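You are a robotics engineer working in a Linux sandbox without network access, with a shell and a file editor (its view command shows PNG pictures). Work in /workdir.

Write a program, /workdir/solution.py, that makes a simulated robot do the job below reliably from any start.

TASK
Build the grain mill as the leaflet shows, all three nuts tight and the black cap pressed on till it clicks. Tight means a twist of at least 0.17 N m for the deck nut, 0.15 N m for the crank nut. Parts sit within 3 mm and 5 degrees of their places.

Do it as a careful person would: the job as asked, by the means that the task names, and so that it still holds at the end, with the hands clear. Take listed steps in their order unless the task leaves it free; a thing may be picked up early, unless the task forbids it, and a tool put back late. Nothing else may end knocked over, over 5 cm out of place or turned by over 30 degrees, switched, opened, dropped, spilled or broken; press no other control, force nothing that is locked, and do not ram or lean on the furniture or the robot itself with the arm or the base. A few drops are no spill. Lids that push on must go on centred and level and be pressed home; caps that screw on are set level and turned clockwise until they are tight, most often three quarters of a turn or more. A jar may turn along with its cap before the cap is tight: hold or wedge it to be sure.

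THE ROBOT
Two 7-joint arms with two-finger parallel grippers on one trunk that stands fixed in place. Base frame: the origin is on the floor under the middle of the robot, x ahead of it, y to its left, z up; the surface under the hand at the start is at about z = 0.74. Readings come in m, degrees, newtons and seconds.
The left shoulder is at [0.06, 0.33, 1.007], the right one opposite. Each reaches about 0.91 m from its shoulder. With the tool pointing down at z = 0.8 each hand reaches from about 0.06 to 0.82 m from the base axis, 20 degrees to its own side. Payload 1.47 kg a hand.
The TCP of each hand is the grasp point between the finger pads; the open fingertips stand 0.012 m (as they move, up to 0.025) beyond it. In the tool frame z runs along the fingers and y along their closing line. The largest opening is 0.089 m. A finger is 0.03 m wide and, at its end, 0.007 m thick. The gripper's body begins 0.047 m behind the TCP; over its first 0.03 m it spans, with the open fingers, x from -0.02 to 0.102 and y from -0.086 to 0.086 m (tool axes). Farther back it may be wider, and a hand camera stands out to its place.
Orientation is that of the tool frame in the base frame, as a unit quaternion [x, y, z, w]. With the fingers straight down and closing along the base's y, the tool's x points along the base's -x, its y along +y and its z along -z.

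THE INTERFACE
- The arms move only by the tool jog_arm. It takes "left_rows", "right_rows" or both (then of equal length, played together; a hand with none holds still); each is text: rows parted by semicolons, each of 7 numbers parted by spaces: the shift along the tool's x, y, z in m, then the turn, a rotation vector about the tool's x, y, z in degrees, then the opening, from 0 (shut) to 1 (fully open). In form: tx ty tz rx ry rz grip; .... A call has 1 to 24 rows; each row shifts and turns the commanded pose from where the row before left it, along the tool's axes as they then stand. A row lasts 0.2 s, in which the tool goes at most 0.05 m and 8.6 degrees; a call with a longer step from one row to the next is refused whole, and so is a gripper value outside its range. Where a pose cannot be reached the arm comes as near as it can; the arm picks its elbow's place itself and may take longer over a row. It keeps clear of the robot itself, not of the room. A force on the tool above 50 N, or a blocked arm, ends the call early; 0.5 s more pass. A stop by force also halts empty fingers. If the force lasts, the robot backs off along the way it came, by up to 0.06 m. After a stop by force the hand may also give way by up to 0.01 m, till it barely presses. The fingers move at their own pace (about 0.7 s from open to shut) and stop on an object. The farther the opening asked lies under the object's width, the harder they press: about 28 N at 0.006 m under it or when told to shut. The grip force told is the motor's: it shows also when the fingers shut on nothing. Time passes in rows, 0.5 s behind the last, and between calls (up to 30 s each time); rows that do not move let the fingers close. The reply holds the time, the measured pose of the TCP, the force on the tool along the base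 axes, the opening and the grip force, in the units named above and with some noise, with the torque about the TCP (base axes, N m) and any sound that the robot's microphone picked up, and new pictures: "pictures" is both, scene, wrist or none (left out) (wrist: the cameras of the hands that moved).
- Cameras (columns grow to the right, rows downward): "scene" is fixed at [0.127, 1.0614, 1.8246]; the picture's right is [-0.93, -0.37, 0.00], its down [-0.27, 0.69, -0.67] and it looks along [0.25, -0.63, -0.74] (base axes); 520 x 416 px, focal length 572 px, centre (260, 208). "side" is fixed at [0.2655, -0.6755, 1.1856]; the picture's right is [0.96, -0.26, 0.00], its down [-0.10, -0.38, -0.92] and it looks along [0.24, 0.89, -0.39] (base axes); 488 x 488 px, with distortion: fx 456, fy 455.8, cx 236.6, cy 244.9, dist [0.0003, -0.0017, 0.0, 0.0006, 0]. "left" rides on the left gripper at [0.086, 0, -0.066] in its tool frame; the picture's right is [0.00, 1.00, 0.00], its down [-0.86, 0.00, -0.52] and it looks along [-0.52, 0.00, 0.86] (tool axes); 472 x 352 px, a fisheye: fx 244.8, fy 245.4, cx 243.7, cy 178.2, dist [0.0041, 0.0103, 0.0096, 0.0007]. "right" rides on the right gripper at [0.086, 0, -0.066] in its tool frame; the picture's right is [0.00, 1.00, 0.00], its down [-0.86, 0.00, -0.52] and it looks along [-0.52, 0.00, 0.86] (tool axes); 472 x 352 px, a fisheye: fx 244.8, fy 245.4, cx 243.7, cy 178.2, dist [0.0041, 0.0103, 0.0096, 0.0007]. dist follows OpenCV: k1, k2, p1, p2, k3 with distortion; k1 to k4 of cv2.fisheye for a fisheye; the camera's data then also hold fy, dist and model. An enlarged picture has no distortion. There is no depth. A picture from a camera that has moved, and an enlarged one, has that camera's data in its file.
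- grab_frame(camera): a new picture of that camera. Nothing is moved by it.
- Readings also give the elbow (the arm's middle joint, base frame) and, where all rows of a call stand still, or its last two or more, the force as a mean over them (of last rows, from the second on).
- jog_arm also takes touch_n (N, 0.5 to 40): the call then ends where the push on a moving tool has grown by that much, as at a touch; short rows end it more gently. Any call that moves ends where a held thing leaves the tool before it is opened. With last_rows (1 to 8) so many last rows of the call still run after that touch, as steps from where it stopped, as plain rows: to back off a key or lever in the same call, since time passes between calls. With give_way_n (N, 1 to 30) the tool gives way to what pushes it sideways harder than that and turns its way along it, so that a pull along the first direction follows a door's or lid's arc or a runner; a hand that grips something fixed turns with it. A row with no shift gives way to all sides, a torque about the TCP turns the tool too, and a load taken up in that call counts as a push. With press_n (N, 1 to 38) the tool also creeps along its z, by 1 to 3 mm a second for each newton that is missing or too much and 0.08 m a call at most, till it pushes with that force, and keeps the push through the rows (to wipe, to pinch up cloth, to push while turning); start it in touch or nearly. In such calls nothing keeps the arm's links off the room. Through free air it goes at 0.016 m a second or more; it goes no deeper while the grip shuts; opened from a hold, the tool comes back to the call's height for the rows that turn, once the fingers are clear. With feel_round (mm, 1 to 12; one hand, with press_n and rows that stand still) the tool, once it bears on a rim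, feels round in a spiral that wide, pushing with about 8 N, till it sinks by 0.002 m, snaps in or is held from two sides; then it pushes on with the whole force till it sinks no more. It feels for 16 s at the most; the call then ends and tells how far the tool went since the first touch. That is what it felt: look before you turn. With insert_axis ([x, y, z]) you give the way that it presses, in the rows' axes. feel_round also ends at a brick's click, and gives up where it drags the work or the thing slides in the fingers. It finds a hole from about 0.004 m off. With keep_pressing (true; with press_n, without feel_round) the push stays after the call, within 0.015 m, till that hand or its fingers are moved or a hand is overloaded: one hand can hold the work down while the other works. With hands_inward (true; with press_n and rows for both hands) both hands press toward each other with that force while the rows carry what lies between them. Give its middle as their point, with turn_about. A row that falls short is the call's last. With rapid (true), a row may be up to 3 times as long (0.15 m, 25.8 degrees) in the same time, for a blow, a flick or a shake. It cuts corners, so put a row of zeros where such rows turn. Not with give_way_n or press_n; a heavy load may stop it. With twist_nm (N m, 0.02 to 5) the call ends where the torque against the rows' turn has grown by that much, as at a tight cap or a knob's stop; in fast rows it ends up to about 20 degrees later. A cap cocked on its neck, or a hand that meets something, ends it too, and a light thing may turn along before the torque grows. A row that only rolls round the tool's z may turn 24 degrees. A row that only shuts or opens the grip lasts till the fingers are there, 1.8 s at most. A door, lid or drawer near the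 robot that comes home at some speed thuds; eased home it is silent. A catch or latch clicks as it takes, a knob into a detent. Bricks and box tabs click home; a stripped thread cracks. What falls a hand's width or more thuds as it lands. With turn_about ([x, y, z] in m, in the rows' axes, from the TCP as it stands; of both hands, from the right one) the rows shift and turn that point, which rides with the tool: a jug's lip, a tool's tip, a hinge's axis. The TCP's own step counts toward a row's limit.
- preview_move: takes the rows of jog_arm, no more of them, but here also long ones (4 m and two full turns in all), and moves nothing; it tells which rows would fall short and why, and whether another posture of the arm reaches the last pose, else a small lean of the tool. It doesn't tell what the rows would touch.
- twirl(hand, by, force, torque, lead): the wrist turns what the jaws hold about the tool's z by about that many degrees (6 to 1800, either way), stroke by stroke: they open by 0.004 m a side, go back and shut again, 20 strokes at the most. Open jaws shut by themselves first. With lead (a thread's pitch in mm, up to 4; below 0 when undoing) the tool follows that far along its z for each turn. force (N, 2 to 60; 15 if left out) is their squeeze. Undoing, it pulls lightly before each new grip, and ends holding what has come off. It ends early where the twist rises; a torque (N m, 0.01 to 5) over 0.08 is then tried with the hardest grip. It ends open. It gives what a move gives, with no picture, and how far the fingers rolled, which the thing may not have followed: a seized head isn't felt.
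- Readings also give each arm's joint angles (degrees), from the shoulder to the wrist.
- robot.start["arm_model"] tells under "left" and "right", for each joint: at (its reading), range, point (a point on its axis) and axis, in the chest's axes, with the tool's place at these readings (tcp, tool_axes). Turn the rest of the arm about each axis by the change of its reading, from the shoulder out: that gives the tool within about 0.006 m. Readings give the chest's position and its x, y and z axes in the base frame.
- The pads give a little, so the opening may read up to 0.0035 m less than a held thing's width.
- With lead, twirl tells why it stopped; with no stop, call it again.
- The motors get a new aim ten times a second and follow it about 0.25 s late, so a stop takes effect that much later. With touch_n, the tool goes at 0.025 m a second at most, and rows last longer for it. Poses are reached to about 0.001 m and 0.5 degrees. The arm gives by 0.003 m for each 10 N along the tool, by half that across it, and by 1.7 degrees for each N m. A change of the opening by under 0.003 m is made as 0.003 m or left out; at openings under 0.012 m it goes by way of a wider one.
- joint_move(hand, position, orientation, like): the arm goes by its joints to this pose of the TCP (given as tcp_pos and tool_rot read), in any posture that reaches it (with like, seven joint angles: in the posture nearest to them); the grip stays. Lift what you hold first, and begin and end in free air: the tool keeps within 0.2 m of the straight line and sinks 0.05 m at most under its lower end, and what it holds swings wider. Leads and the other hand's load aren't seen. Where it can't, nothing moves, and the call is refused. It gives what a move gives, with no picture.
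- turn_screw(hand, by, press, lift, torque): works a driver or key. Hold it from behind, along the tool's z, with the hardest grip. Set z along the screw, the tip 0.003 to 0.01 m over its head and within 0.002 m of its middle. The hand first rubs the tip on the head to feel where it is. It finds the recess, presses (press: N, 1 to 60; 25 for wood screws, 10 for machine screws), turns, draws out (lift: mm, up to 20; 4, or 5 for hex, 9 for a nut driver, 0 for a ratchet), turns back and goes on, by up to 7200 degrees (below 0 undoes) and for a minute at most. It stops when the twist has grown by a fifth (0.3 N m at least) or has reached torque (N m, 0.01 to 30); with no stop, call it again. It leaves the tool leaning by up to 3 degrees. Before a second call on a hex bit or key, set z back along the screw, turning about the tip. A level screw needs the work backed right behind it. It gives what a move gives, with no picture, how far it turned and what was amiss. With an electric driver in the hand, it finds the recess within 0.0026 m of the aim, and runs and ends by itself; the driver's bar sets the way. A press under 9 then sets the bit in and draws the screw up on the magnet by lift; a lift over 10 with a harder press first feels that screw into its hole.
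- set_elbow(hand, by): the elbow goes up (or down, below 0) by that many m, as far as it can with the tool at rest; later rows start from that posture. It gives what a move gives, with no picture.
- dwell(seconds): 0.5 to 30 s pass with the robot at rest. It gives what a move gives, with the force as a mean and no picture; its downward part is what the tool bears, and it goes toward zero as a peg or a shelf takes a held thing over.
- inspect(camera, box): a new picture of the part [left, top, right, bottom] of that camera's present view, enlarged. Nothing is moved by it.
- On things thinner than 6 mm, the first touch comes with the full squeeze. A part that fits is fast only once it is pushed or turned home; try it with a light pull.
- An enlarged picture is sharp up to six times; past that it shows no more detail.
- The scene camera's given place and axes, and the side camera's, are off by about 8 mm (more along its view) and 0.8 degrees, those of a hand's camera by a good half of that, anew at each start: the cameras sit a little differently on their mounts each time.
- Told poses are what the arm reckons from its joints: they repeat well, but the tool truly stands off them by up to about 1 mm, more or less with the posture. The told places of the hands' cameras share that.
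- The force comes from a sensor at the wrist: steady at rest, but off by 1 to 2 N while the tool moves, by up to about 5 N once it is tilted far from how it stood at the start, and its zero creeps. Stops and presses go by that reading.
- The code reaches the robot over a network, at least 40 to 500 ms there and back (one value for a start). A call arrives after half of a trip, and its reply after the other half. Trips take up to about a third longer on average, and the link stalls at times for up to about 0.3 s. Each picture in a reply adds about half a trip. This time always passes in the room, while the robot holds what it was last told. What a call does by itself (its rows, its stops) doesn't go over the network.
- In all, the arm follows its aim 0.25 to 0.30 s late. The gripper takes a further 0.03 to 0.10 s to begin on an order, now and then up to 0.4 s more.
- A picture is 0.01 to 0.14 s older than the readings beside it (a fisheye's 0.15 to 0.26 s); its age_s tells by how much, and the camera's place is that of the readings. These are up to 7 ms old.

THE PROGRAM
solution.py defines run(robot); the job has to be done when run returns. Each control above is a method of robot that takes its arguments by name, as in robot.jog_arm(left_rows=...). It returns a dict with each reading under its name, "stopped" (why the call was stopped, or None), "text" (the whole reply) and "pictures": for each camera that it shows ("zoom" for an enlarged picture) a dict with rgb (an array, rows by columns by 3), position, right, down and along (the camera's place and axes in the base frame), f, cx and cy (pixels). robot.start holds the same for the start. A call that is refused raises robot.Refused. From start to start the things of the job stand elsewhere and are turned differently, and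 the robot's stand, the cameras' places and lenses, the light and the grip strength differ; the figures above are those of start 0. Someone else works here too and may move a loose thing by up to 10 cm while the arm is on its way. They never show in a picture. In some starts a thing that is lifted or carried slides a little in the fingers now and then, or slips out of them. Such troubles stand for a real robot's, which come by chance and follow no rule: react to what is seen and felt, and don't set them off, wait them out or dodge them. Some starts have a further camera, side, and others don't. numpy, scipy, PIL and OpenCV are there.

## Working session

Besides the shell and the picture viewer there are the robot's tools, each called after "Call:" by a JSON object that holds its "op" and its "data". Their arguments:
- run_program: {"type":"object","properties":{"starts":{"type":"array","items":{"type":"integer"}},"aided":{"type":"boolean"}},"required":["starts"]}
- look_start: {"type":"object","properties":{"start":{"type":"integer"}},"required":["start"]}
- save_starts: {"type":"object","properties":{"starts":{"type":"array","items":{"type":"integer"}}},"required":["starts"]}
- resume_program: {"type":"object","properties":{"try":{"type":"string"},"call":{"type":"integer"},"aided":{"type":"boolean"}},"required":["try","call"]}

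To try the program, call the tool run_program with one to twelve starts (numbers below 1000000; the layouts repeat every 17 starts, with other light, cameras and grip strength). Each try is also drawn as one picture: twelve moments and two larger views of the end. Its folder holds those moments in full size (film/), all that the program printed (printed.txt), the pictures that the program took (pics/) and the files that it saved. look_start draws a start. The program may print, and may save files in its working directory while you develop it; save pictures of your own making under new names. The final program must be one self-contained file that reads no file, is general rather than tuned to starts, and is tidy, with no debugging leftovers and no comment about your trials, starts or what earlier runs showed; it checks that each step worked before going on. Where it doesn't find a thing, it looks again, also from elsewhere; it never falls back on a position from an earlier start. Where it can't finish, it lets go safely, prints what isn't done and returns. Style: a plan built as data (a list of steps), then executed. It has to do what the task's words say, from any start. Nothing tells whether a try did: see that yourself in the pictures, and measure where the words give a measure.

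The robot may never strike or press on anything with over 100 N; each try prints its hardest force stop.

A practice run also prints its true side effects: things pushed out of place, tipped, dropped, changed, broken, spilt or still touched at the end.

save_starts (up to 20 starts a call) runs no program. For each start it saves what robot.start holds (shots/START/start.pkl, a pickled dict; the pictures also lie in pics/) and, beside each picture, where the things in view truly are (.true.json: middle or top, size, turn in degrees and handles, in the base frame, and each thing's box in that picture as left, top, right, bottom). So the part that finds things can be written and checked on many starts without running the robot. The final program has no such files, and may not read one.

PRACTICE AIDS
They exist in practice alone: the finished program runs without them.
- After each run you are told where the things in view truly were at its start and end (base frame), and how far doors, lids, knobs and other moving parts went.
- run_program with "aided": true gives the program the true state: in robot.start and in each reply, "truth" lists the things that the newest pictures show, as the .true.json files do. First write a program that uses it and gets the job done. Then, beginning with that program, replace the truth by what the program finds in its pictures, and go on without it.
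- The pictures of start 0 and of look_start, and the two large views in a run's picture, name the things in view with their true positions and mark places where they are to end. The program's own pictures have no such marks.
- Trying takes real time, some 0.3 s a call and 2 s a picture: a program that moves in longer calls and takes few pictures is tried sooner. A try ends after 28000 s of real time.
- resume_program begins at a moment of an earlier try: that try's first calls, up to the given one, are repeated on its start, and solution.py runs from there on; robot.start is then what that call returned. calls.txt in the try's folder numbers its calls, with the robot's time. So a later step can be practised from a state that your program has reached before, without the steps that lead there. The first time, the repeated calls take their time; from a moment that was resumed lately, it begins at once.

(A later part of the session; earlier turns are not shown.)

```bash
cd /workdir && sed -n 301,600p src/h_work.py
```

```text
                poses = [place @ way.lying(thing.shape) for place in places]
                if self.carry(thing, [pose for pose in poses if later.choose(Thing(thing.kind, pose), goals, slide)]):
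                    return
        raise Trouble(f'no hand can take the {thing.kind} to its place')

    def make_room(self, thing):
        """Moves the nearest part that may keep the fingers from the thing."""
        due = {step.kind: step for step in reversed(STEPS) if step.name not in self.mill and step.kind not in HOLDERS}
        gaps = {other: clearance(thing.body, [other.body], 40) for other in self.loose if other is not thing and other.kind in due}
        for other in sorted(gaps, key=gaps.get):
            if gaps[other] < 40 and self.can_move(other):
                return self.relay(due[other.kind], other)
        self.lose(thing)
        raise Trouble(f'no hand can get at the {thing.kind}')

    def tip_back(self, hopper):
        """Pushes on the top of the fallen hopper's rim with the shut fingers, till it drops back onto its foot."""
        lying, push = hopper.pose @ inverse(resting(hopper.shape, HOPPER_TIPPED)), Grip(0, 66, at=(32, 0), broad=True)
        starts = [lying @ push.tool(bearing, lean) for lean in (0, 15, 30) for bearing in CROSSWISE + ENDWISE]
        way = -67 * lying[:3, 0]
        for start, arm in itertools.product(starts, sorted(self.arms, key=lambda arm: norm(arm.shoulder - hopper.middle))):
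            tools = [raised(start, 30), start, moved(start, way / 2), moved(start, way)]
            if arm.strain(tools).max() < 2 and all(clearance(body, self.obstacles(but=hopper)) > 5
                                                   for tool in tools for body in hand_bodies(tool, 0)):
                self.head_for(arm, tools[0], 0)
                arm.move(*tools[1:], step=6, touch_n=6)
                arm.move(raised(arm.aim, 40))
                return self.lose(hopper)
        raise Trouble('no hand can tip the hopper back')

    def supply(self, step):
        """A part that a hand can take to the step's place. One is sought, stood up and moved till that is so."""
        for _ in range(8):
            if not self.stock(step.kind):
                self.search(step.kind)
            things = self.stock(step.kind)
            for thing in things:
                if (step.kind == 'spindle' or not thing.fallen) and self.choose(thing, self.seats(step), step.slide):
                    return thing
            if step.kind == 'hopper' and 45 < tilt(things[0].pose) < 135:
                self.tip_back(things[0])
            elif self.can_move(things[0]):
                self.relay(step, things[0])
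            else:
                self.make_room(things[0])
        raise Trouble(f'the {step.kind} cannot be brought within reach')

    def bring_forward(self):
        """Moves the parts that the growing mill would shut in."""
        for step in STEPS:
            later = self.ahead(step)
            for thing in later.stock(step.kind)[:1]:
                if not later.can_move(thing) and self.can_move(thing):
                    self.relay(step, thing)

    def set_down(self, arm, seat):
        """Puts the held thing on the table, or back into its rack or stand."""
        thing = arm.held

        def above():
            return raised(seat, self.clear_height(thing.shape, seat, self.bodies()) + 15) @ inverse(arm.in_hand)

        self.travel(arm, arm.within_reach(above()))
        self.measure_hold(arm, SWINGS)
        arm.settle(above())
        if thing.kind in HOLDERS and tilt(seat) < 45:
            self.work_in(arm, seat, 0)
        else:
            arm.move(raised(seat, -6) @ inverse(arm.in_hand), step=3, touch_n=6)
        thing.pose = seat
        self.release(arm)
        if 20 < tilt(seat) and tilt(arm.pose) < 135:     # room for it to topple
            arm.jaws(arm.opening + 14)
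        self.loose.append(thing)
        self.back_off(arm)

    def grasp(self, thing, choice, rise):
        arm, grip = choice.arm, choice.grip
        self.take_turn(arm)
        self.travel(arm, raised(thing.pose @ choice.hold, rise), min(grip.width + grip.spare, FULL_OPENING))
        self.locate(arm, thing, 4)
        take = thing.pose @ choice.hold
        arm.settle(raised(take, rise))
        blocked = arm.move(raised(arm.aim, -rise), step=10, touch_n=5)
        if not blocked:
            arm.jaws(max(grip.width - 10, 0))
        if blocked or abs(arm.width + 1.5 - grip.width) > 4:
            thing.bad_holds += (choice.hold,)
            raise Trouble(f'the fingers {"met something on their way to" if blocked else "missed"} the {thing.kind}')
        self.loose.remove(thing)
        thing.origin = thing.pose
        arm.held, arm.in_hand, arm.held_width = thing, inverse(arm.pose) @ thing.pose, arm.width
        lift = max(self.clear_height(thing.shape, thing.pose, self.bodies()) + 15, 30)
        arm.move(raised(arm.aim, 30), step=8)
        if lift > 30:
            self.travel(arm, arm.within_reach(raised(take, lift)))
        self.confirm_hold(arm)

    # Placing

    def stages(self, step, choice):
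        """The seats that the part is to be in line with on its way down, each with the height where that ends."""
        seat, end = self.seats(step)[choice.seat], choice.slide + step.short
        if not step.through:
            return [(seat, end)]
        name, height = step.through
        return [(seat, height), (frame((*self.mill[name].pose[:2, 3], seat[2, 3]), (0, 0, heading(seat))), end)]

    def line_up(self, step, choice):
        """Brings the held part straight above its place, and down to just over its guide."""
        arm = choice.arm

        def above(gap, extra):
            seat = self.seats(step)[choice.seat]
            height = self.clear_height(arm.held.shape, seat, [part.body for part in self.mill.values()], gap)
            return seat @ shift(z=height + extra) @ inverse(arm.in_hand)

        self.view_mill(arm, above(5, 15), step.guide, *step.through[:1])
        self.travel(arm, arm.within_reach(above(5, 10)))
        self.confirm_hold(arm)
        if not arm.move(above(5, 0), above(1.3, 3), step=8, touch_n=5):
            arm.settle(above(1.3, 3))

    def offset_from(self, arm, seat):
        """Where the held part is, in the frame of its place."""
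        return (inverse(seat) @ arm.pose @ arm.in_hand)[:3, 3]

    def lower(self, arm, seat, height, push, first=()):
        """Lowers the held part along the seat's axis to this height, or till it touches. Returns whether it did."""
        start = first[-1] if first else arm.aim
        way = height - (inverse(seat) @ (start if first else arm.pose) @ arm.in_hand)[2, 3]
        return arm.move(*first, moved(start, seat[:3, 2] * way), step=min(0.6 * push, 3), touch_n=push) is not None

    def hook_in(self, arm, seat, mouth, push):
        """Rolls the bridge so that an edge of each tab dips into its notch, brings that edge to the side and levels it."""
        def tool(along, aside, height, roll):
            return seat @ moved(turned(np.eye(4), TAB_EDGE, (-roll, 0, 0)), (along, aside, mouth + height)) @ inverse(arm.in_hand)

        for along in (0, 0.8, -0.8, 1.6, -1.6):
            arm.move(raised(arm.aim, 3), tool(along, -1.5, 9, 10), step=6)
            arm.move(tool(along, -1.5, -2.2, 10), step=1.8, touch_n=push)
            along, _, height = self.offset_from(arm, seat)
            if height < mouth + 2.5:
                return arm.move(*(tool(along, *pose) for pose in ((1.5, -1.8, 10), (1.5, -1.8, 0), (1.5, -4, 0), (0.3, -7, 0))),
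                                step=1.5, touch_n=25)
            self.measure_hold(arm, SWINGS)

    def work_in(self, arm, seat, height, push=Step.push, wiggle=Step.wiggle):
        """Lowers the held part to this height. At each stop the hand first gives way to the guide. Where the part
        stays on a rim, the hand looks whether it has slid, and tries again a little to each side in turn.
        Returns whether it went in."""
        rim, last, centre, tries, first, harder = np.inf, np.inf, seat, None, (), 1
        for _ in range(3 * len(SIDE_STEPS)):
            touched = self.lower(arm, seat, height or -6, harder * push, first)
            before, last, first = last, self.offset_from(arm, seat)[2], ()
            if last < height + SEATED:
                return True
            if touched and last < before - 1:
                continue
            if abs(last - rim) > 2.5:
                tries = None
            if tries is None or len(tries) % 6 == 0:
                self.measure_hold(arm, SWINGS)
                x, y, rim = self.offset_from(arm, seat)
                if rim < height + SEATED:
                    return True
                if tries is None:
                    centre, tries = seat @ shift(x / 2, y / 2), list(SIDE_STEPS)
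            if not tries:
                break
            x, y, turn, harder = tries.pop(0)
            aside = centre @ frame((x, y, rim + 2.5), (0, 0, turn * wiggle)) @ inverse(arm.in_hand)
            first = moved(arm.aim, 2.5 * seat[:3, 2]), aside, aside
        return False

    def insert(self, step, choice):
        arm = choice.arm
        self.line_up(step, choice)
        for count, (seat, height) in enumerate(self.stages(step, choice)):
            if count:
                arm.settle(seat @ shift(z=self.offset_from(arm, seat)[2]) @ inverse(arm.in_hand))
            if step.hook:
                self.hook_in(arm, seat, step.hook, step.push)
            if not self.work_in(arm, seat, height, step.push, step.wiggle):
                raise Trouble(f'the {step.name} does not go in')
        if step.nudge:
            arm.move(moved(arm.aim, step.nudge * self.mill[step.guide].pose[:3, 0]), step=1, touch_n=4)

    def release(self, arm):
        arm.held = arm.dropped = None
        arm.jaws(arm.held_width + 7)

    def back_off(self, arm):
        """Takes the hand, with what it holds, clear of all else: upward, or backward if it points sideways."""
        beside_mill = clearance(hand_bodies(arm.pose, arm.opening)[0], [part.body for part in self.mill.values()]) < 10
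        way = -arm.pose[:3, 2] if beside_mill and tilt(arm.pose) < 124 else UP
        length = next((s for s in range(10, 200, 5) if self.gap(arm, moved(arm.aim, s * way), arm.opening, 12) > 8), 100)
        arm.move(arm.within_reach(moved(arm.aim, length * way)), step=15)

    def check(self, step, short):
        """Looks whether the part sits in its place, or so far above it. One that is gone or stuck is taken off the mill."""
        part, level = self.mill[step.name], self.seat(step, 0)[2, 3]
        arm = min(self.arms, key=lambda arm: norm(arm.pose[:3, 3] - part.middle))
        part.pose = raised(part.pose, level - part.pose[2, 3])
        self.take_turn(arm)
        try:
            self.view_mill(arm, raised(arm.pose, 20), step.name, heights=np.arange(0, step.slide + 12, 2.0))
        except NotSeen as not_seen:
            if not_seen.name == step.name:
                self.lose(self.mill.pop(step.name))
            raise
        if part.pose[2, 3] - self.seat(step, 0)[2, 3] > short + SEATED:
            if not step.finish:
                self.loose.append(self.mill.pop(step.name))
            raise Trouble(f'the {step.name} is not all the way down')

    def place(self, step):
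        """Fetches the step's part and puts it in its place."""
        step = replace(step, turns=self.turns(step))
        thing = self.supply(step)
        choice = self.fetch(thing, self.seats(step), step.slide)
        arm = choice.arm
        try:
            self.insert(step, choice)
        except Dropped:
            if norm(self.offset_from(arm, self.seat(step, 0))[:2]) > 4:
                raise
        self.release(arm)
        thing.pose, self.mill[step.name] = self.seats(step)[0], thing
        self.back_off(arm)

    def fit(self, step):
        """Does a step of the leaflet, or what is left of it."""
        if step.name not in self.mill:
            self.place(step)
        self.check(step, step.short)
        if step.finish:
            getattr(self, step.finish)(step)
            self.check(step, 0)
        if step.name == 'deck':
            self.landmark = step.name

    # After a trouble

    def write_off(self, arm):
        """Notes that the part has fallen. It is sought where it came from first, if the hand is still there."""
        thing = arm.dropped
        thing.pose = arm.pose @ arm.in_hand
        if norm((thing.pose - thing.origin)[:2, 3]) < 10:
            thing.pose = thing.origin
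            self.loose.append(thing)
        else:
            self.lose(thing)
        self.release(arm)

    def clear_hands(self):
        """Leaves both hands empty, open and clear of everything."""
        for arm in self.arms:
            arm.aim = arm.pose
            if arm.dropped:
                self.write_off(arm)
            elif arm.held:
                self.back_off(arm)
                self.set_down(arm, arm.held.origin)
            elif arm.opening < max(arm.width - 2, 15):
                arm.jaws(arm.width + 8)
            if self.gap(arm, arm.pose, arm.opening, 12) < 8:
                self.back_off(arm)
```

```bash
cd /workdir && cat src/i_finish.py src/j_run.py dev.py build.py x_drop.py
```

```text
# ----------------------------------------------------------------------------
# Tightening the nuts and pressing the cap home
# ----------------------------------------------------------------------------

CRANK_LENGTH = 72.3
FORK, FORK_RUN = 12.0, 100.0    # the opening round the crank's pin, and the straight way in to it
RIM_GRIP = Grip(6.6, 39, ENDWISE, (0, 43.7), broad=True, spare=10, leans=(0, 10, 20, 30))


class Wrench:
    """A hand round an upright nut. It turns about the nut through the widest range of bearings that is free."""

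    def __init__(self, arm, nut, lean, others):
        self.arm, self.lean, self.grip, self.centre = arm, lean, GRIPS[nut.kind][0], nut.pose[:3, 3]
        self.wide, self.fast = self.grip.width + 10, 8 if lean else 23

        def free(bearing):
            tool = self.tool(bearing)
            return np.isfinite(arm.strain(tool)) and all(clearance(body, others, 3) > 1 for body in hand_bodies(tool, self.wide))

        runs = itertools.groupby(arm.azimuth(nut.pose) + np.arange(-140, 141, 10), free)
        self.bearings = max((list(run) for is_free, run in runs if is_free), key=len, default=[0])
        self.last, self.first = self.bearings[0], self.bearings[-1]
        self.middle, self.span = (self.first + self.last) / 2, self.first - self.last

    def tool(self, bearing):
        return moved(self.grip.tool(bearing, self.lean), self.centre)

    @property
    def bearing(self):
        return self.middle + wrap(bearing_of(self.arm.aim) - self.middle)

    def turn(self, to, most, opening, **options):
        """Sets the jaws, then turns to this bearing by so many degrees a row at the most."""
        bearings = np.linspace(self.bearing, to, 1 + math.ceil(abs(to - self.bearing) / most))
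        poses = [self.arm.aim] + [self.tool(bearing) for bearing in bearings]
        return self.arm.follow(poses, [opening] * len(poses), **options)

    def stroke(self, length, most, twist):
        """Takes a new grip and turns clockwise. Returns whether the twist was reached."""
        self.turn(self.first, self.fast, self.wide)
        reason = self.turn(max(self.first - length, self.last), most, 0, twist_nm=twist)
        if abs(self.arm.width - self.grip.width) > 4:
            raise Trouble('the nut is not between the fingers')
        return reason is not None and 'torque' in reason

    def run_down(self, turns):
        """Spins the nut down its thread till it is snug."""
        for _ in range(math.ceil(360 * (turns + 4) / self.span)):
            if self.stroke(360, self.fast, 0.1) and self.stroke(83, 4, 0.08):
                return
        raise Trouble('the nut does not get snug')

    def undo(self, angle):
        self.turn(max(self.first - angle, self.last), self.fast, self.wide)
        self.turn(self.first, 6, 0)

    def tighten(self, twist):
        """Turns till the wrist feels well over this twist, or at least a little over it where the fingers slip first."""
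        for spare in (0.07, 0.07, 0.07, 0.07, 0.03, 0.02):
            if self.stroke(104, 5, twist + spare) and self.stroke(41, 2, twist + spare):
                return
        raise Trouble('the nut does not get tight')


class Builder(Fitter):

    @property
    def helper(self):
        """The arm that holds the crank while the other tightens its nut."""
        return self.other(self.nearer_arm(self.mill['base'].middle))

    def turns(self, step):
        """The crank goes on pointing to the helper's side."""
        if step.kind != 'crank':
            return step.turns
        return [min(step.turns, key=lambda turn: abs(wrap(heading(self.seat(step, turn)) - 110 * self.helper.outward)))]

    def set_wrench(self, step, arms):
        """Puts the hand that suits best round the step's nut."""
        nut, seat = self.mill[step.name], self.seat(step, 0)
        others = self.obstacles(but=nut)
        wrench = max((Wrench(arm, Thing(nut.kind, seat), lean, others) for arm in arms for lean in (0, 10, 20, 30)),
                     key=lambda w: min(w.span, 130) / (1 + w.lean / 10) - norm(w.arm.pose[:3, 3] - w.centre) / 50)
        if wrench.span < 40:
            raise Trouble(f'no hand can turn the {step.name}')
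        arm = wrench.arm
        self.get_ready(arm, wrench.tool(wrench.middle))
        self.view_mill(arm, raised(wrench.tool(wrench.middle), 40), step.name, *{'crank'} & set(self.mill))
        wrench.centre = np.array([*nut.pose[:2, 3], self.seat(step, 0)[2, 3]])
        self.travel(arm, raised(wrench.tool(wrench.middle), 25), wrench.wide + 10)
        arm.settle(raised(wrench.tool(wrench.middle), 25))
        if arm.move(raised(arm.aim, -25), step=6, touch_n=5):
            raise Trouble(f'the fingers met something on their way to the {step.name}')
        return wrench

    def fork_crank(self, wrench):
        """Puts the helper's fingers loosely round the crank's pin, so that the spindle cannot turn along."""
        helper, crank = self.helper, self.mill['crank']
        hub = frame(crank.pose[:3, 3], (0, 0, heading(crank.pose)))
        others = self.obstacles() + [body for b in wrench.bearings[::2] for body in hand_bodies(wrench.tool(b), wrench.wide)]
        options = []
        for skew, lean in itertools.product(range(-45, 46, 15), (60, 75, 90)):
            tool = hub @ tool_pose((CRANK_LENGTH, 0, 33), 180 + skew, lean) @ shift(z=12 - finger_reach(FORK))
            aslant = wrap(bearing_of(tool) + 70 * helper.outward)
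            strain = max(helper.strain(tool), helper.strain(tool @ shift(z=-FORK_RUN)))
            options.append((strain + (abs(aslant) / 2 + abs(skew) + 90 - lean) / 60, tool))
        for cost, tool in sorted(options, key=lambda option: option[0]):
            if np.isfinite(cost) and all(clearance(body, others) > 3 for back in np.linspace(0, FORK_RUN, 5)
                                         for body in hand_bodies(tool @ shift(z=-back), 36)):
                self.travel(helper, tool @ shift(z=-FORK_RUN), 36)
                if helper.move(tool, step=15, touch_n=6):
                    raise Trouble('the helping hand met something on its way to the crank')
                return helper.jaws(FORK)
        raise Trouble('no hand can hold the crank')

    def tighten_deck_nut(self, step):
        wrench = self.set_wrench(step, self.arms)
        wrench.run_down(step.short)
        wrench.tighten(step.twist)
        self.let_off(wrench)

    def tighten_crank_nut(self, step):
        """The nut drags the spindle askew in the crank's square hole. Undoing it a little brings the spindle back,
        and a light load on the crank's end then keeps it there."""
        helper = self.helper
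        wrench = self.set_wrench(step, [self.other(helper)])
        self.fork_crank(wrench)
        forked = helper.aim
        wrench.run_down(step.short)
        wrench.undo(120)
        helper.move(raised(forked, -16), step=1.5, touch_n=1.5)
        helper.aim = helper.pose
        helper.follow([helper.aim] * 6, press_n=3, insert_axis=(-helper.pose[2, :3]).tolist(), keep_pressing=True)
        wrench.tighten(step.twist)
        self.mill['crank'].pose = levelled(self.mill['crank'].pose)
        self.let_off(wrench)
        helper.aim = helper.pose
        helper.move(forked)
        helper.jaws(36)
        helper.move(forked @ shift(z=-FORK_RUN), step=15)
        self.park(helper)

    def let_off(self, wrench):
        wrench.arm.jaws(wrench.wide)
        self.back_off(wrench.arm)

    def press_cap(self, step):
        """Presses on the cap with the shut fingertips, harder each time, till it clicks."""
        cap = self.mill[step.name]
        top = apply(cap.pose, (0, 0, cap.shape.high[2]))

        def tool(arm, lean):
            return tool_pose(top, arm.azimuth(cap.pose), lean) @ shift(x=12 * (lean > 0), z=-finger_reach(0))

        arm, lean = min(itertools.product(self.arms, (0, 10, 20, 30)), key=lambda way: way[1] / 10
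                        + way[0].strain(raised(tool(*way), 10)) + norm(way[0].pose[:3, 3] - top) / 1000)
        self.get_ready(arm, tool(arm, lean))
        self.view_mill(arm, raised(tool(arm, lean), 35), step.name)
        top = apply(cap.pose, (0, 0, cap.shape.high[2]))
        self.travel(arm, raised(tool(arm, lean), 20))
        arm.jaws(0)
        arm.settle(raised(tool(arm, lean), 6))
        for force in (12, 18, 25, 32):
            arm.move(raised(arm.aim, -30), step=1.5, touch_n=force)
            arm.move(raised(tool(arm, lean), 6), step=4)
            if any(hand.clicked for hand in self.arms):
                return arm.move(raised(arm.aim, 30))
        raise Trouble('the cap does not click')

    def point_crank(self, step):
        """Turns the spindle by its nut till the crank points as on the leaflet."""
        crank = self.mill['crank']
        wrench = self.set_wrench(step, self.arms)
        for _ in range(8):
            off = wrap(heading(crank.pose) - heading(self.mill['base'].pose))
            if abs(off) < 2:
                break
            turn = np.clip(off, -wrench.span, wrench.span)
            wrench.turn(wrench.middle + turn / 2, wrench.fast, wrench.wide)
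            wrench.turn(wrench.middle - turn / 2, 5, 0)
            wrench.arm.jaws(wrench.wide)
            hub = frame(crank.pose[:3, 3])
            for name in ('crank', 'crank grip', 'cap'):
                self.mill[name].pose = hub @ spin(z=-turn) @ inverse(hub) @ self.mill[name].pose
            wrench.turn(wrench.middle, wrench.fast, wrench.wide)
            self.measure_part(wrench.arm, 'crank')
        self.let_off(wrench)

    def point_hopper(self, step):
        """Turns the hopper by its rim till its bar lies as on the leaflet, since the spindle drags it along."""
        hopper = self.mill[step.name]
        holds = [spin(z=turn) @ RIM_GRIP.tool(bearing, lean)
                 for turn, bearing, lean in itertools.product(ALL_ROUND, RIM_GRIP.bearings, RIM_GRIP.leans)]
        ways = sorted(((arm.strain(raised(hopper.pose @ hold, 25)) + (180 - tilt(hold)) / 30, arm, hold)
                       for arm in self.arms for hold in holds), key=lambda way: way[0])
        arm, hold = next(((arm, hold) for cost, arm, hold in ways if cost < np.inf and self.can_take(hopper, RIM_GRIP, hold)),
                         (None, None))
        if not arm:
            raise Trouble('no hand can turn the hopper')
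        self.get_ready(arm, hopper.pose @ hold)
        for _ in range(4):
            self.view_mill(arm, raised(hopper.pose @ hold, 60), step.name)
            view = arm.picture(apply(hopper.pose, hopper.shape.sparse))
            hopper.pose = max((fit_edges(hopper.shape, hopper.pose @ spin(z=turn), view, belief(SOME_PLAY), self.bodies(but=hopper), (1, 1))
                               for turn in range(-18, 19)), key=lambda fit: fit.support).pose
            off = wrap(heading(hopper.pose) - heading(self.mill['base'].pose), 180)
            if abs(off) < 2.5:
                return
            self.travel(arm, raised(hopper.pose @ hold, 15), RIM_GRIP.width + RIM_GRIP.spare)
            arm.settle(raised(hopper.pose @ hold, 15))
            if arm.move(raised(arm.aim, -15), step=4, touch_n=4):
                raise Trouble("the fingers met something on their way to the hopper's rim")
            arm.jaws(0)
            arm.move(*(turned(arm.aim, hopper.pose[:3, 3], -share * off * UP) for share in (0.25, 0.5, 0.75, 1)))
            hopper.pose = hopper.pose @ spin(z=-off)
            arm.jaws(RIM_GRIP.width + RIM_GRIP.spare)
            self.back_off(arm)
        raise Trouble('the hopper does not stay as it is turned')


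# ----------------------------------------------------------------------------
# The whole job
# ----------------------------------------------------------------------------

TRIES = 7


@dataclass(frozen=True)
class Task:
    name: str
    action: Callable
    steps: tuple = ()


def steps_named(name):
    return tuple(step for step in STEPS if step.name == name)


PLAN = [
    Task('find the parts', Builder.survey),
    Task('move the parts that the mill would shut in', Builder.bring_forward),
    *(Task(f'fit the {step.name}', Builder.fit, (step,)) for step in STEPS),
    Task('point the crank as on the leaflet', Builder.point_crank, steps_named('crank nut')),
    Task('point the hopper as on the leaflet', Builder.point_hopper, steps_named('hopper')),
]
WITHDRAW = Task('take the hands clear', Builder.withdraw)


def carry_out(builder, task):
    """Does the task, starting afresh with empty hands after each trouble. Returns whether it is done."""
    for _ in range(TRIES):
        try:
            builder.clear_hands()
            task.action(builder, *task.steps)
            return True
        except Trouble as trouble:
            print(f'{task.name}: {trouble}')
    return False


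def run(robot):
    builder = Builder(robot)
    undone = list(itertools.dropwhile(lambda task: carry_out(builder, task), PLAN))
    if not carry_out(builder, WITHDRAW):
        undone.append(WITHDRAW)
    print('Not done: ' + '; '.join(task.name for task in undone) if undone else 'The mill is built.')


# development aids (not in the final program)
import builtins, pickle, time, os, base64, zlib, traceback
LOG = open('log.txt', 'w')
def fmt(x):
    if isinstance(x, np.ndarray) and x.shape == (4, 4): return '<%.1f %.1f %.1f|%s>' % (*x[:3, 3], ' '.join('%.1f' % v for v in (heading(x), tilt(x))))
    if isinstance(x, np.ndarray): return '[' + ' '.join('%.1f' % v for v in x.ravel()) + ']'
    return '%.2f' % x if isinstance(x, float) else str(x)
def log(*a): builtins.print(*map(fmt, a), file=LOG, flush=True)
class Counted:
    def __init__(self, robot, n=0): self._r, self.n, self.start, self.Refused = robot, n, robot.start, robot.Refused
    def __getattr__(self, name):
        def call(**k):
            r = getattr(self._r, name)(**k); self.n += 1; self.last = r
            odd = [l[:200] for l in r['text'].split('\n') if l.strip() and not l.startswith(('left_', 'right_', 'clock', 'chest', 'truth', 'left joints', 'right joints')) and 'joints allow a turn' not in l and 'so far' not in l and 'as much as was asked' not in l and name != 'inspect']
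            if odd: log('   #%d' % self.n, name, *odd)
            return r
        return call
def wrapm(cls, name, before=None, after=None):
    f = getattr(cls, name, None)
    if f is None: return
    def g(self, *a, **k):
        c = before(self, *a, **k) if before else None
        r = f(self, *a, **k)
        if after: after(self, r, c, *a, **k)
        return r
    setattr(cls, name, g)
LASTFIT, LOOKED, PICS = [None, None], [], [0]
_find_near = find_near
def find_near(shape, poses, view, prior, bodies, *a):
    f = _find_near(shape, poses, view, prior, bodies, *a); LASTFIT[:] = (shape, f, view, bodies, poses[0]), LASTFIT[0]; return f
def overlay(tag):
    shape, f, view, bodies, _ = LASTFIT[0]
    im = np.clip(255 * (view.rgb[:, :, ::-1] / 255.) ** 0.7, 0, 255).astype(np.uint8).copy()
    pts, _, _ = visible_edges(shape, f.pose, view, bodies, 500)
    for p in view.project(apply(f.pose, pts)): cv2.circle(im, tuple(np.round(p * 4).astype(int)), 3, (0, 255, 255), -1, cv2.LINE_AA, 2)
    im = im[::-1, ::-1].copy(); cv2.putText(im, tag, (3, 14), 0, .5, (0, 0, 255), 1)
    cv2.imwrite('o%s.jpg' % tag.replace(' ', '_'), im)
KIND = {id(s): k for k, s in SHAPES.items()}
def _look(self, r, c, arm, thing, *a, **k):
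    if r is not None and r is not LASTFIT[0][1].pose: LASTFIT[0] = LASTFIT[1]
    _, f, view, bodies, pose = LASTFIT[0]; overlay('%04d %s' % (arm.robot.n, thing.kind))
    LOOKED.append(dict(n=arm.robot.n, kind=thing.kind, held=thing is arm.held, pose=pose, fit=f.pose, bodies=[(KIND[id(s)], p) for s, p in bodies]))
    pickle.dump(LOOKED, open('looks.pkl', 'wb'))
    log('  #%d look' % arm.robot.n, arm.side[0], thing.kind + ('*' if thing is arm.held else ''), 'sup %.2f len %d' % (f.support, f.length), 'd', change_between(pose, f.pose))
wrapm(Fitter, 'look', after=_look)
VIEWS = {}
def _picture(self, view, c, *a, **k):
    VIEWS[self.robot.n] = dict(tool=view.tool, mount=self.mount, opening=view.opening, f=view.focal, cx=view.centre[0] + .5, cy=view.centre[1] + .5, k=len(VIEWS))
    pickle.dump(VIEWS, open('views.pkl', 'wb'))
wrapm(Arm, 'picture', after=_picture)
def _overview(self, view, c, arm, *a, **k):
    if self.loose: cv2.imwrite('o%04d_overview.jpg' % arm.robot.n, view.rgb[::-1, ::-1, ::-1])
wrapm(Bench, 'overview', after=_overview)
wrapm(Fitter, 'write_off', lambda s, arm: log('DROP', arm.dropped.kind, '#%d' % arm.robot.n, 'at', arm.pose @ arm.in_hand, 'origin', arm.dropped.origin, 'w', arm.width))
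wrapm(Fitter, 'set_down', lambda s, arm, seat: log('SETDOWN', arm.held.kind, seat))
wrapm(Fitter, 'check', after=lambda s, r, c, step, short: log('  CHECKED', step.name, (inverse(s.seat(step, 0)) @ s.mill[step.name].pose)))
wrapm(Fitter, 'hook_in', after=lambda s, r, c, arm, seat, *a: log('  #%d HOOKED' % arm.robot.n, s.offset_from(arm, seat), 'F', arm.force, r))
_print = builtins.print
def print(*a): _print(*a); log('TROUBLE', *a)
wrapm(Fitter, 'choose', lambda *a: time.process_time(), lambda s, r, c, thing, seats, *a: None)
wrapm(Fitter, 'grasp', lambda s, thing, r, rise: log('  choose', r.arm.side, 'w', r.grip.width, 'lean %.0f' % (180 - tilt(r.hold)), 'bearing %.0f' % bearing_of(thing.pose @ r.hold), 'slide', r.slide, 'at', thing.pose))
wrapm(Bench, 'search', lambda s, kind: log('SEARCH', kind), lambda s, r, c, kind: log('FOUND', *[t.pose for t in s.stock(kind)]))
wrapm(Fitter, 'make_room', lambda s, t: log('MAKEROOM', t.kind))
wrapm(Fitter, 'tip_back', lambda s, h: log('TIPBACK', h.pose))
wrapm(Fitter, 'relay', lambda s, step, thing: log('RELAY', thing.kind, thing.pose))
wrapm(Fitter, 'lower', after=lambda s, r, c, arm, seat, h, *a, **k: log('  #%d lower' % arm.robot.n, 'to', float(h), 'at', s.offset_from(arm, seat), 'F', arm.force, bool(r)))
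wrapm(Arm, 'jaws', after=lambda s, r, c, o: log('  #%d jaws %.1f -> %.1f' % (s.robot.n, o, s.width), 'F', s.force, 'joints', np.array(s.joints).round().astype(int).tolist(), s.posture(s.pose)[1].round().astype(int).tolist()))
wrapm(Arm, 'rest', lambda s: s.pose, lambda s, r, c: norm(c[:3, 3] - s.pose[:3, 3]) > 0.3 and log('  #%d crept' % s.robot.n, s.pose[:3, 3] - c[:3, 3]))
wrapm(Arm, 'settle', lambda s, t: (s.robot.n, s.pose), lambda s, r, c, t: log('  #%d settle' % s.robot.n, 'n', s.robot.n - c[0], 'was', change_between(t, c[1]), 'is', change_between(t, s.pose)))
wrapm(Arm, 'follow', after=lambda s, r, c, poses, *a, **k: 'twist_nm' in k and log('  #%d stroke' % s.robot.n, len(poses), 'b %.0f' % bearing_of(s.pose), 'F', s.force, 'T', s.torque * 100, 'w', s.width, 'j7', s.joints[6]))
def dump(bench, k):
    d = dict(n=bench.arms[0].robot.n, k=k, loose=[(t.kind, t.pose, t.spread) for t in bench.loose], mill={n: (t.kind, t.pose) for n, t in bench.mill.items()},
             walls=[(s.low, s.high, p) for s, p in bench.walls],
             arms=[{a: ({**b, 'rgb': None} if a == 'lens' else b) for a, b in vars(arm).items() if a not in ('robot', 'reply')} for arm in bench.arms])
    pickle.dump(d, open('state_%d.pkl' % k, 'wb'))
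def restore(robot, blob):
    d = pickle.loads(zlib.decompress(base64.b64decode(blob))); robot.n = d['n']
    b = Builder.__new__(Builder); b.arms = []
    for v in d['arms']:
        a = Arm.__new__(Arm); vars(a).update(v); a.robot = robot; a.at_rest = False; a.clicked = False; a.held_width = a.dropped = None; b.arms.append(a)
    b.loose = [Thing(*t) for t in d['loose']]; b.mill = {n: Thing(*t) for n, t in d['mill'].items()}; b.lost = {}; b.phantoms = []; b.landmark = 'deck' if 'deck' in b.mill else 'base'
    b.walls = [(Shape([Box(*zip(lo, hi))], pitch=12), p) for lo, hi, p in d['walls']]
    return b, d['k']
def run(robot):
    robot = Counted(robot)
    if STATE: bench, first = restore(robot, STATE); first += 2
    else: bench, first = Builder(robot), 0
    try:
        for k, task in list(enumerate(PLAN))[first:LAST + 2]:
            if k > 1: dump(bench, k - 2)
            log('STEP', k - 2, task.name.replace('fit the ', '')[:15], '#%d' % robot.n, 'cpu %.0f' % time.process_time())
            if 'before' in globals(): before(bench, task)
            assert carry_out(bench, task), 'gave up'
            if k == 0: log('survey', len(bench.loose))
        dump(bench, LAST); log('END', '#%d' % robot.n)
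        if 'extra' in globals(): extra(bench, robot)
    except Exception as e:
        log(traceback.format_exc()[-900:]); print('FAILED', repr(e)[:150])
    if LAST > 19: log('DONE', carry_out(bench, WITHDRAW), '#%d' % robot.n)
"""build.py LAST [RUN K] [extra.py]: development build"""
import sys, glob, base64, zlib, pickle
a = sys.argv[1:]; extra = [x for x in a if x.endswith('.py')]; a = [x for x in a if x not in extra]
src = ''.join(open(f).read() for f in sorted(glob.glob('src/[a-y]_*.py')) if 'v0' not in f)
state = None
if len(a) > 1:
    raw = open(f'runs/{a[1]}/state_{a[2]}.pkl', 'rb').read(); state = base64.b64encode(zlib.compress(raw)).decode(); print('resume at call', pickle.loads(raw)['n'])
if 'class Builder' not in src: src += '\nBuilder = Fitter\n'
open('solution.py', 'w').write(src + open('dev.py').read() + f'STATE = {state!r}\nLAST = {a[0]}\n' + ''.join(open(x).read() for x in extra))

TESTS = [('back panel', 0), ('left panel', 0), ('drawer', 0), ('drawer', 1), ('bridge', 1), ('spindle', 0), ('gap ring', 1), ('cone burr', 0), ('cone burr', 1),
         ('ring burr', 1), ('ring burr', 2), ('hopper', 1), ('hopper', 2), ('sleeve', 0), ('crank', 1), ('crank grip', 1), ('cap', 1), ('cap', 2), ('crank nut', 1), ('back panel', 0), ('sleeve', 1), ('crank grip', 0)]
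def force_drop(bench, step, mode, rng):
    thing = bench.stock(step.kind)[0]
    spot = list(itertools.islice(bench.bare_spots(replace(thing, kind='deck')), 12)); spot = spot[rng.integers(len(spot))]
    seats = [frame((*spot, TABLE + 120), (0, 0, t)) for t in rng.permutation(np.arange(0, 360, 45))[:4]]
    choice = bench.fetch(thing, seats); arm = choice.arm
    bench.travel(arm, seats[choice.seat] @ inverse(arm.in_hand))
    if mode:
        tools = [tool_pose((*spot, TABLE + (130 if mode == 1 else 150)), arm.azimuth(seats[0]) + b, 88) for b in (0, 25, -25, 50, -50)]
        tool = min(tools[:3] if mode == 2 else rng.permutation(tools), key=lambda t: arm.strain(t) > 1.5)
        bench.travel(arm, tool)
        if mode == 2:
            arm.follow([tool @ spin(z=k * 8) for k in range(1, 21)])
            arm.follow([arm.aim @ spin(y=-k * 6) for k in range(1, 1)] + [arm.aim])
        else: arm.move(raised(tool, -45))
    log('FORCED', step.kind, mode, arm.pose @ arm.in_hand)
    thing.pose = arm.pose @ arm.in_hand; arm.held = None; arm.jaws(FULL_OPENING); bench.lose(thing)
    arm.move(raised(arm.aim @ shift(z=-40), 40))
    if mode == 2: arm.follow([arm.aim @ spin(z=-k * 8) for k in range(1, 21)])
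def recover(bench, step):
    step = replace(step, turns=bench.turns(step))
    thing = bench.supply(step); choice = bench.fetch(thing, bench.seats(step), step.slide)
    bench.view_mill = lambda *a, **k: None
    bench.travel(choice.arm, choice.arm.within_reach(raised(bench.seats(step)[choice.seat], 110) @ inverse(choice.arm.in_hand))); bench.confirm_hold(choice.arm)
    log('  held as', choice.arm.held.pose)
def extra(bench, robot):
    rng = np.random.default_rng(int(1e4 * abs(sum(robot.start['left_tcp_pos']))) + SEED); done = set(); real = bench.mill
    for name, mode in [TESTS[i] for i in rng.permutation(len(TESTS))]:
        if name in done or len(done) >= COUNT: continue
        done.add(name); step = steps_named(name)[0]; n = robot.n
        log('TEST', name, mode, '#%d' % n); bench.mill = real
        try: bench.clear_hands(); force_drop(bench, step, mode, rng)
        except (Trouble, IndexError, ValueError) as e: log('RESULT', name, mode, 'no drop', e); continue
        bench.mill = bench.ahead(step).mill
        ok = carry_out(bench, Task('recover ' + name, recover, (step,)))
        log('RESULT', name, mode, ok, robot.n - n)
    bench.mill = real; bench.clear_hands()
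SEED, COUNT = 0, 4
```

```bash
cd /workdir && cat t_choose.py && cat stats.py && cat lg.sh && nproc && grep -l RELAY runs/04[1-8]_*/log.txt | xargs grep RELAY | head -20
```

```text
from data import *
R={**pickle.load(open('fa.pkl','rb')),**pickle.load(open('fb.pkl','rb'))}
class FR: pass
def bench_of(n):
    r=FR(); r.start=pickle.load(open(f'shots/{n}/start.pkl','rb')); b=Builder(r)
    T=true_things(n); b.mill['base']=Thing(*next(t for t in T if t[0]=='base'))
    b.loose=[Thing(*t) for t in T if t[0] not in('base','deck nut')]
    b.adopt([Sighting(c[0],c[1],STANDING,c[2]) for c in R[n] if c[0] in SHAPES],{'deck nut':2,'cap':1,'crank nut':1})
    for s in shots(n,'survey'):
        v=view_of(s); b.walls+=leaflets(v,paint_masks(v))
    return b
if __name__=='__main__':
  for n in map(int,sys.argv[1:]):
    b=bench_of(n); out=[]; t0=time.time()
    for st in STEPS:
        th=min((t for t in b.loose if t.kind==st.kind),key=lambda t:t.pose[0,3])
        st=replace(st,turns=b.turns(st))
        c=b.choose(th,b.seats(st),st.slide)
        out.append('%s%d%s%s'%(c.arm.side[0].upper(),round(180-tilt(c.hold)),'*' if c.grip.cost else '','/%d'%c.slide if c.slide else '') if c else 'FAIL:%s@%d,%d'%(st.name,*th.pose[:2,3]))
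        b.loose.remove(th); th.pose=b.seat(st,st.turns[0]); b.mill[st.name]=th
    print(n,*out,'%.0fs'%(time.time()-t0),flush=True)
"""stats.py RUN: lower calls per step, troubles"""
import sys,glob,re,collections
T=collections.defaultdict(dict); S=[]
for f in sorted(glob.glob(f'runs/{sys.argv[1]}_start*/log.txt'),key=lambda f:int(re.search(r'start(\d+)',f)[1])):
    s=re.search(r'start(\d+)',f)[1]; S.append(s); step=None
    for l in open(f):
        if l.startswith('STEP'): step=re.match(r'STEP -?\d+ (.*) #',l)[1]; T[step][s]=[0,'']
        elif step and ' lower to' in l: T[step][s][0]+=1
        elif step and l.startswith('TROUBLE'): T[step][s][1]+='!'
print('%-15s'%'',*['%5s'%s for s in S])
for k,v in T.items(): print('%-15s'%k,*['%5s'%(str(v[s][0])+v[s][1][:3] if s in v else '') for s in S])
#!/bin/bash
# lg.sh RUN [from-step-regex]: condensed log
sed -n "/${2:-STEP}/,\$p" runs/$1/log.txt | grep -v -e crept | sed 's/; the commanded pose is now the measured one//; s/-0\.0/0/g; s/0\.0\b/0/g; s/ joints .*//' | cut -c1-150 | awk '/ stroke /{n++; if(n%8!=1 && prev!~/stopped/) {prev=$0; next}} {print; prev=$0}'
2
runs/041_start10/log.txt:RELAY sleeve
runs/041_start10/log.txt:RELAY cone burr
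runs/041_start14/log.txt:RELAY deck nut
runs/041_start8/log.txt:RELAY deck nut
runs/042_start1/log.txt:RELAY deck
runs/042_start1/log.txt:RELAY deck
runs/042_start1/log.txt:RELAY deck
runs/042_start1/log.txt:RELAY deck
runs/042_start1/log.txt:RELAY deck
runs/042_start1/log.txt:RELAY deck
runs/042_start1/log.txt:RELAY deck
runs/042_start11/log.txt:RELAY cone burr
runs/042_start11/log.txt:RELAY cone burr
runs/042_start11/log.txt:RELAY cone burr
runs/042_start11/log.txt:RELAY cone burr
runs/042_start11/log.txt:RELAY cone burr
runs/042_start11/log.txt:RELAY cone burr
runs/042_start11/log.txt:RELAY cone burr
runs/042_start12/log.txt:RELAY deck
runs/042_start14/log.txt:RELAY deck nut
```

```bash
cd /workdir && python build.py 20 && python -c "import solution" && rm -rf src_053 && cp -r src src_053
```

```text
(no output)
```

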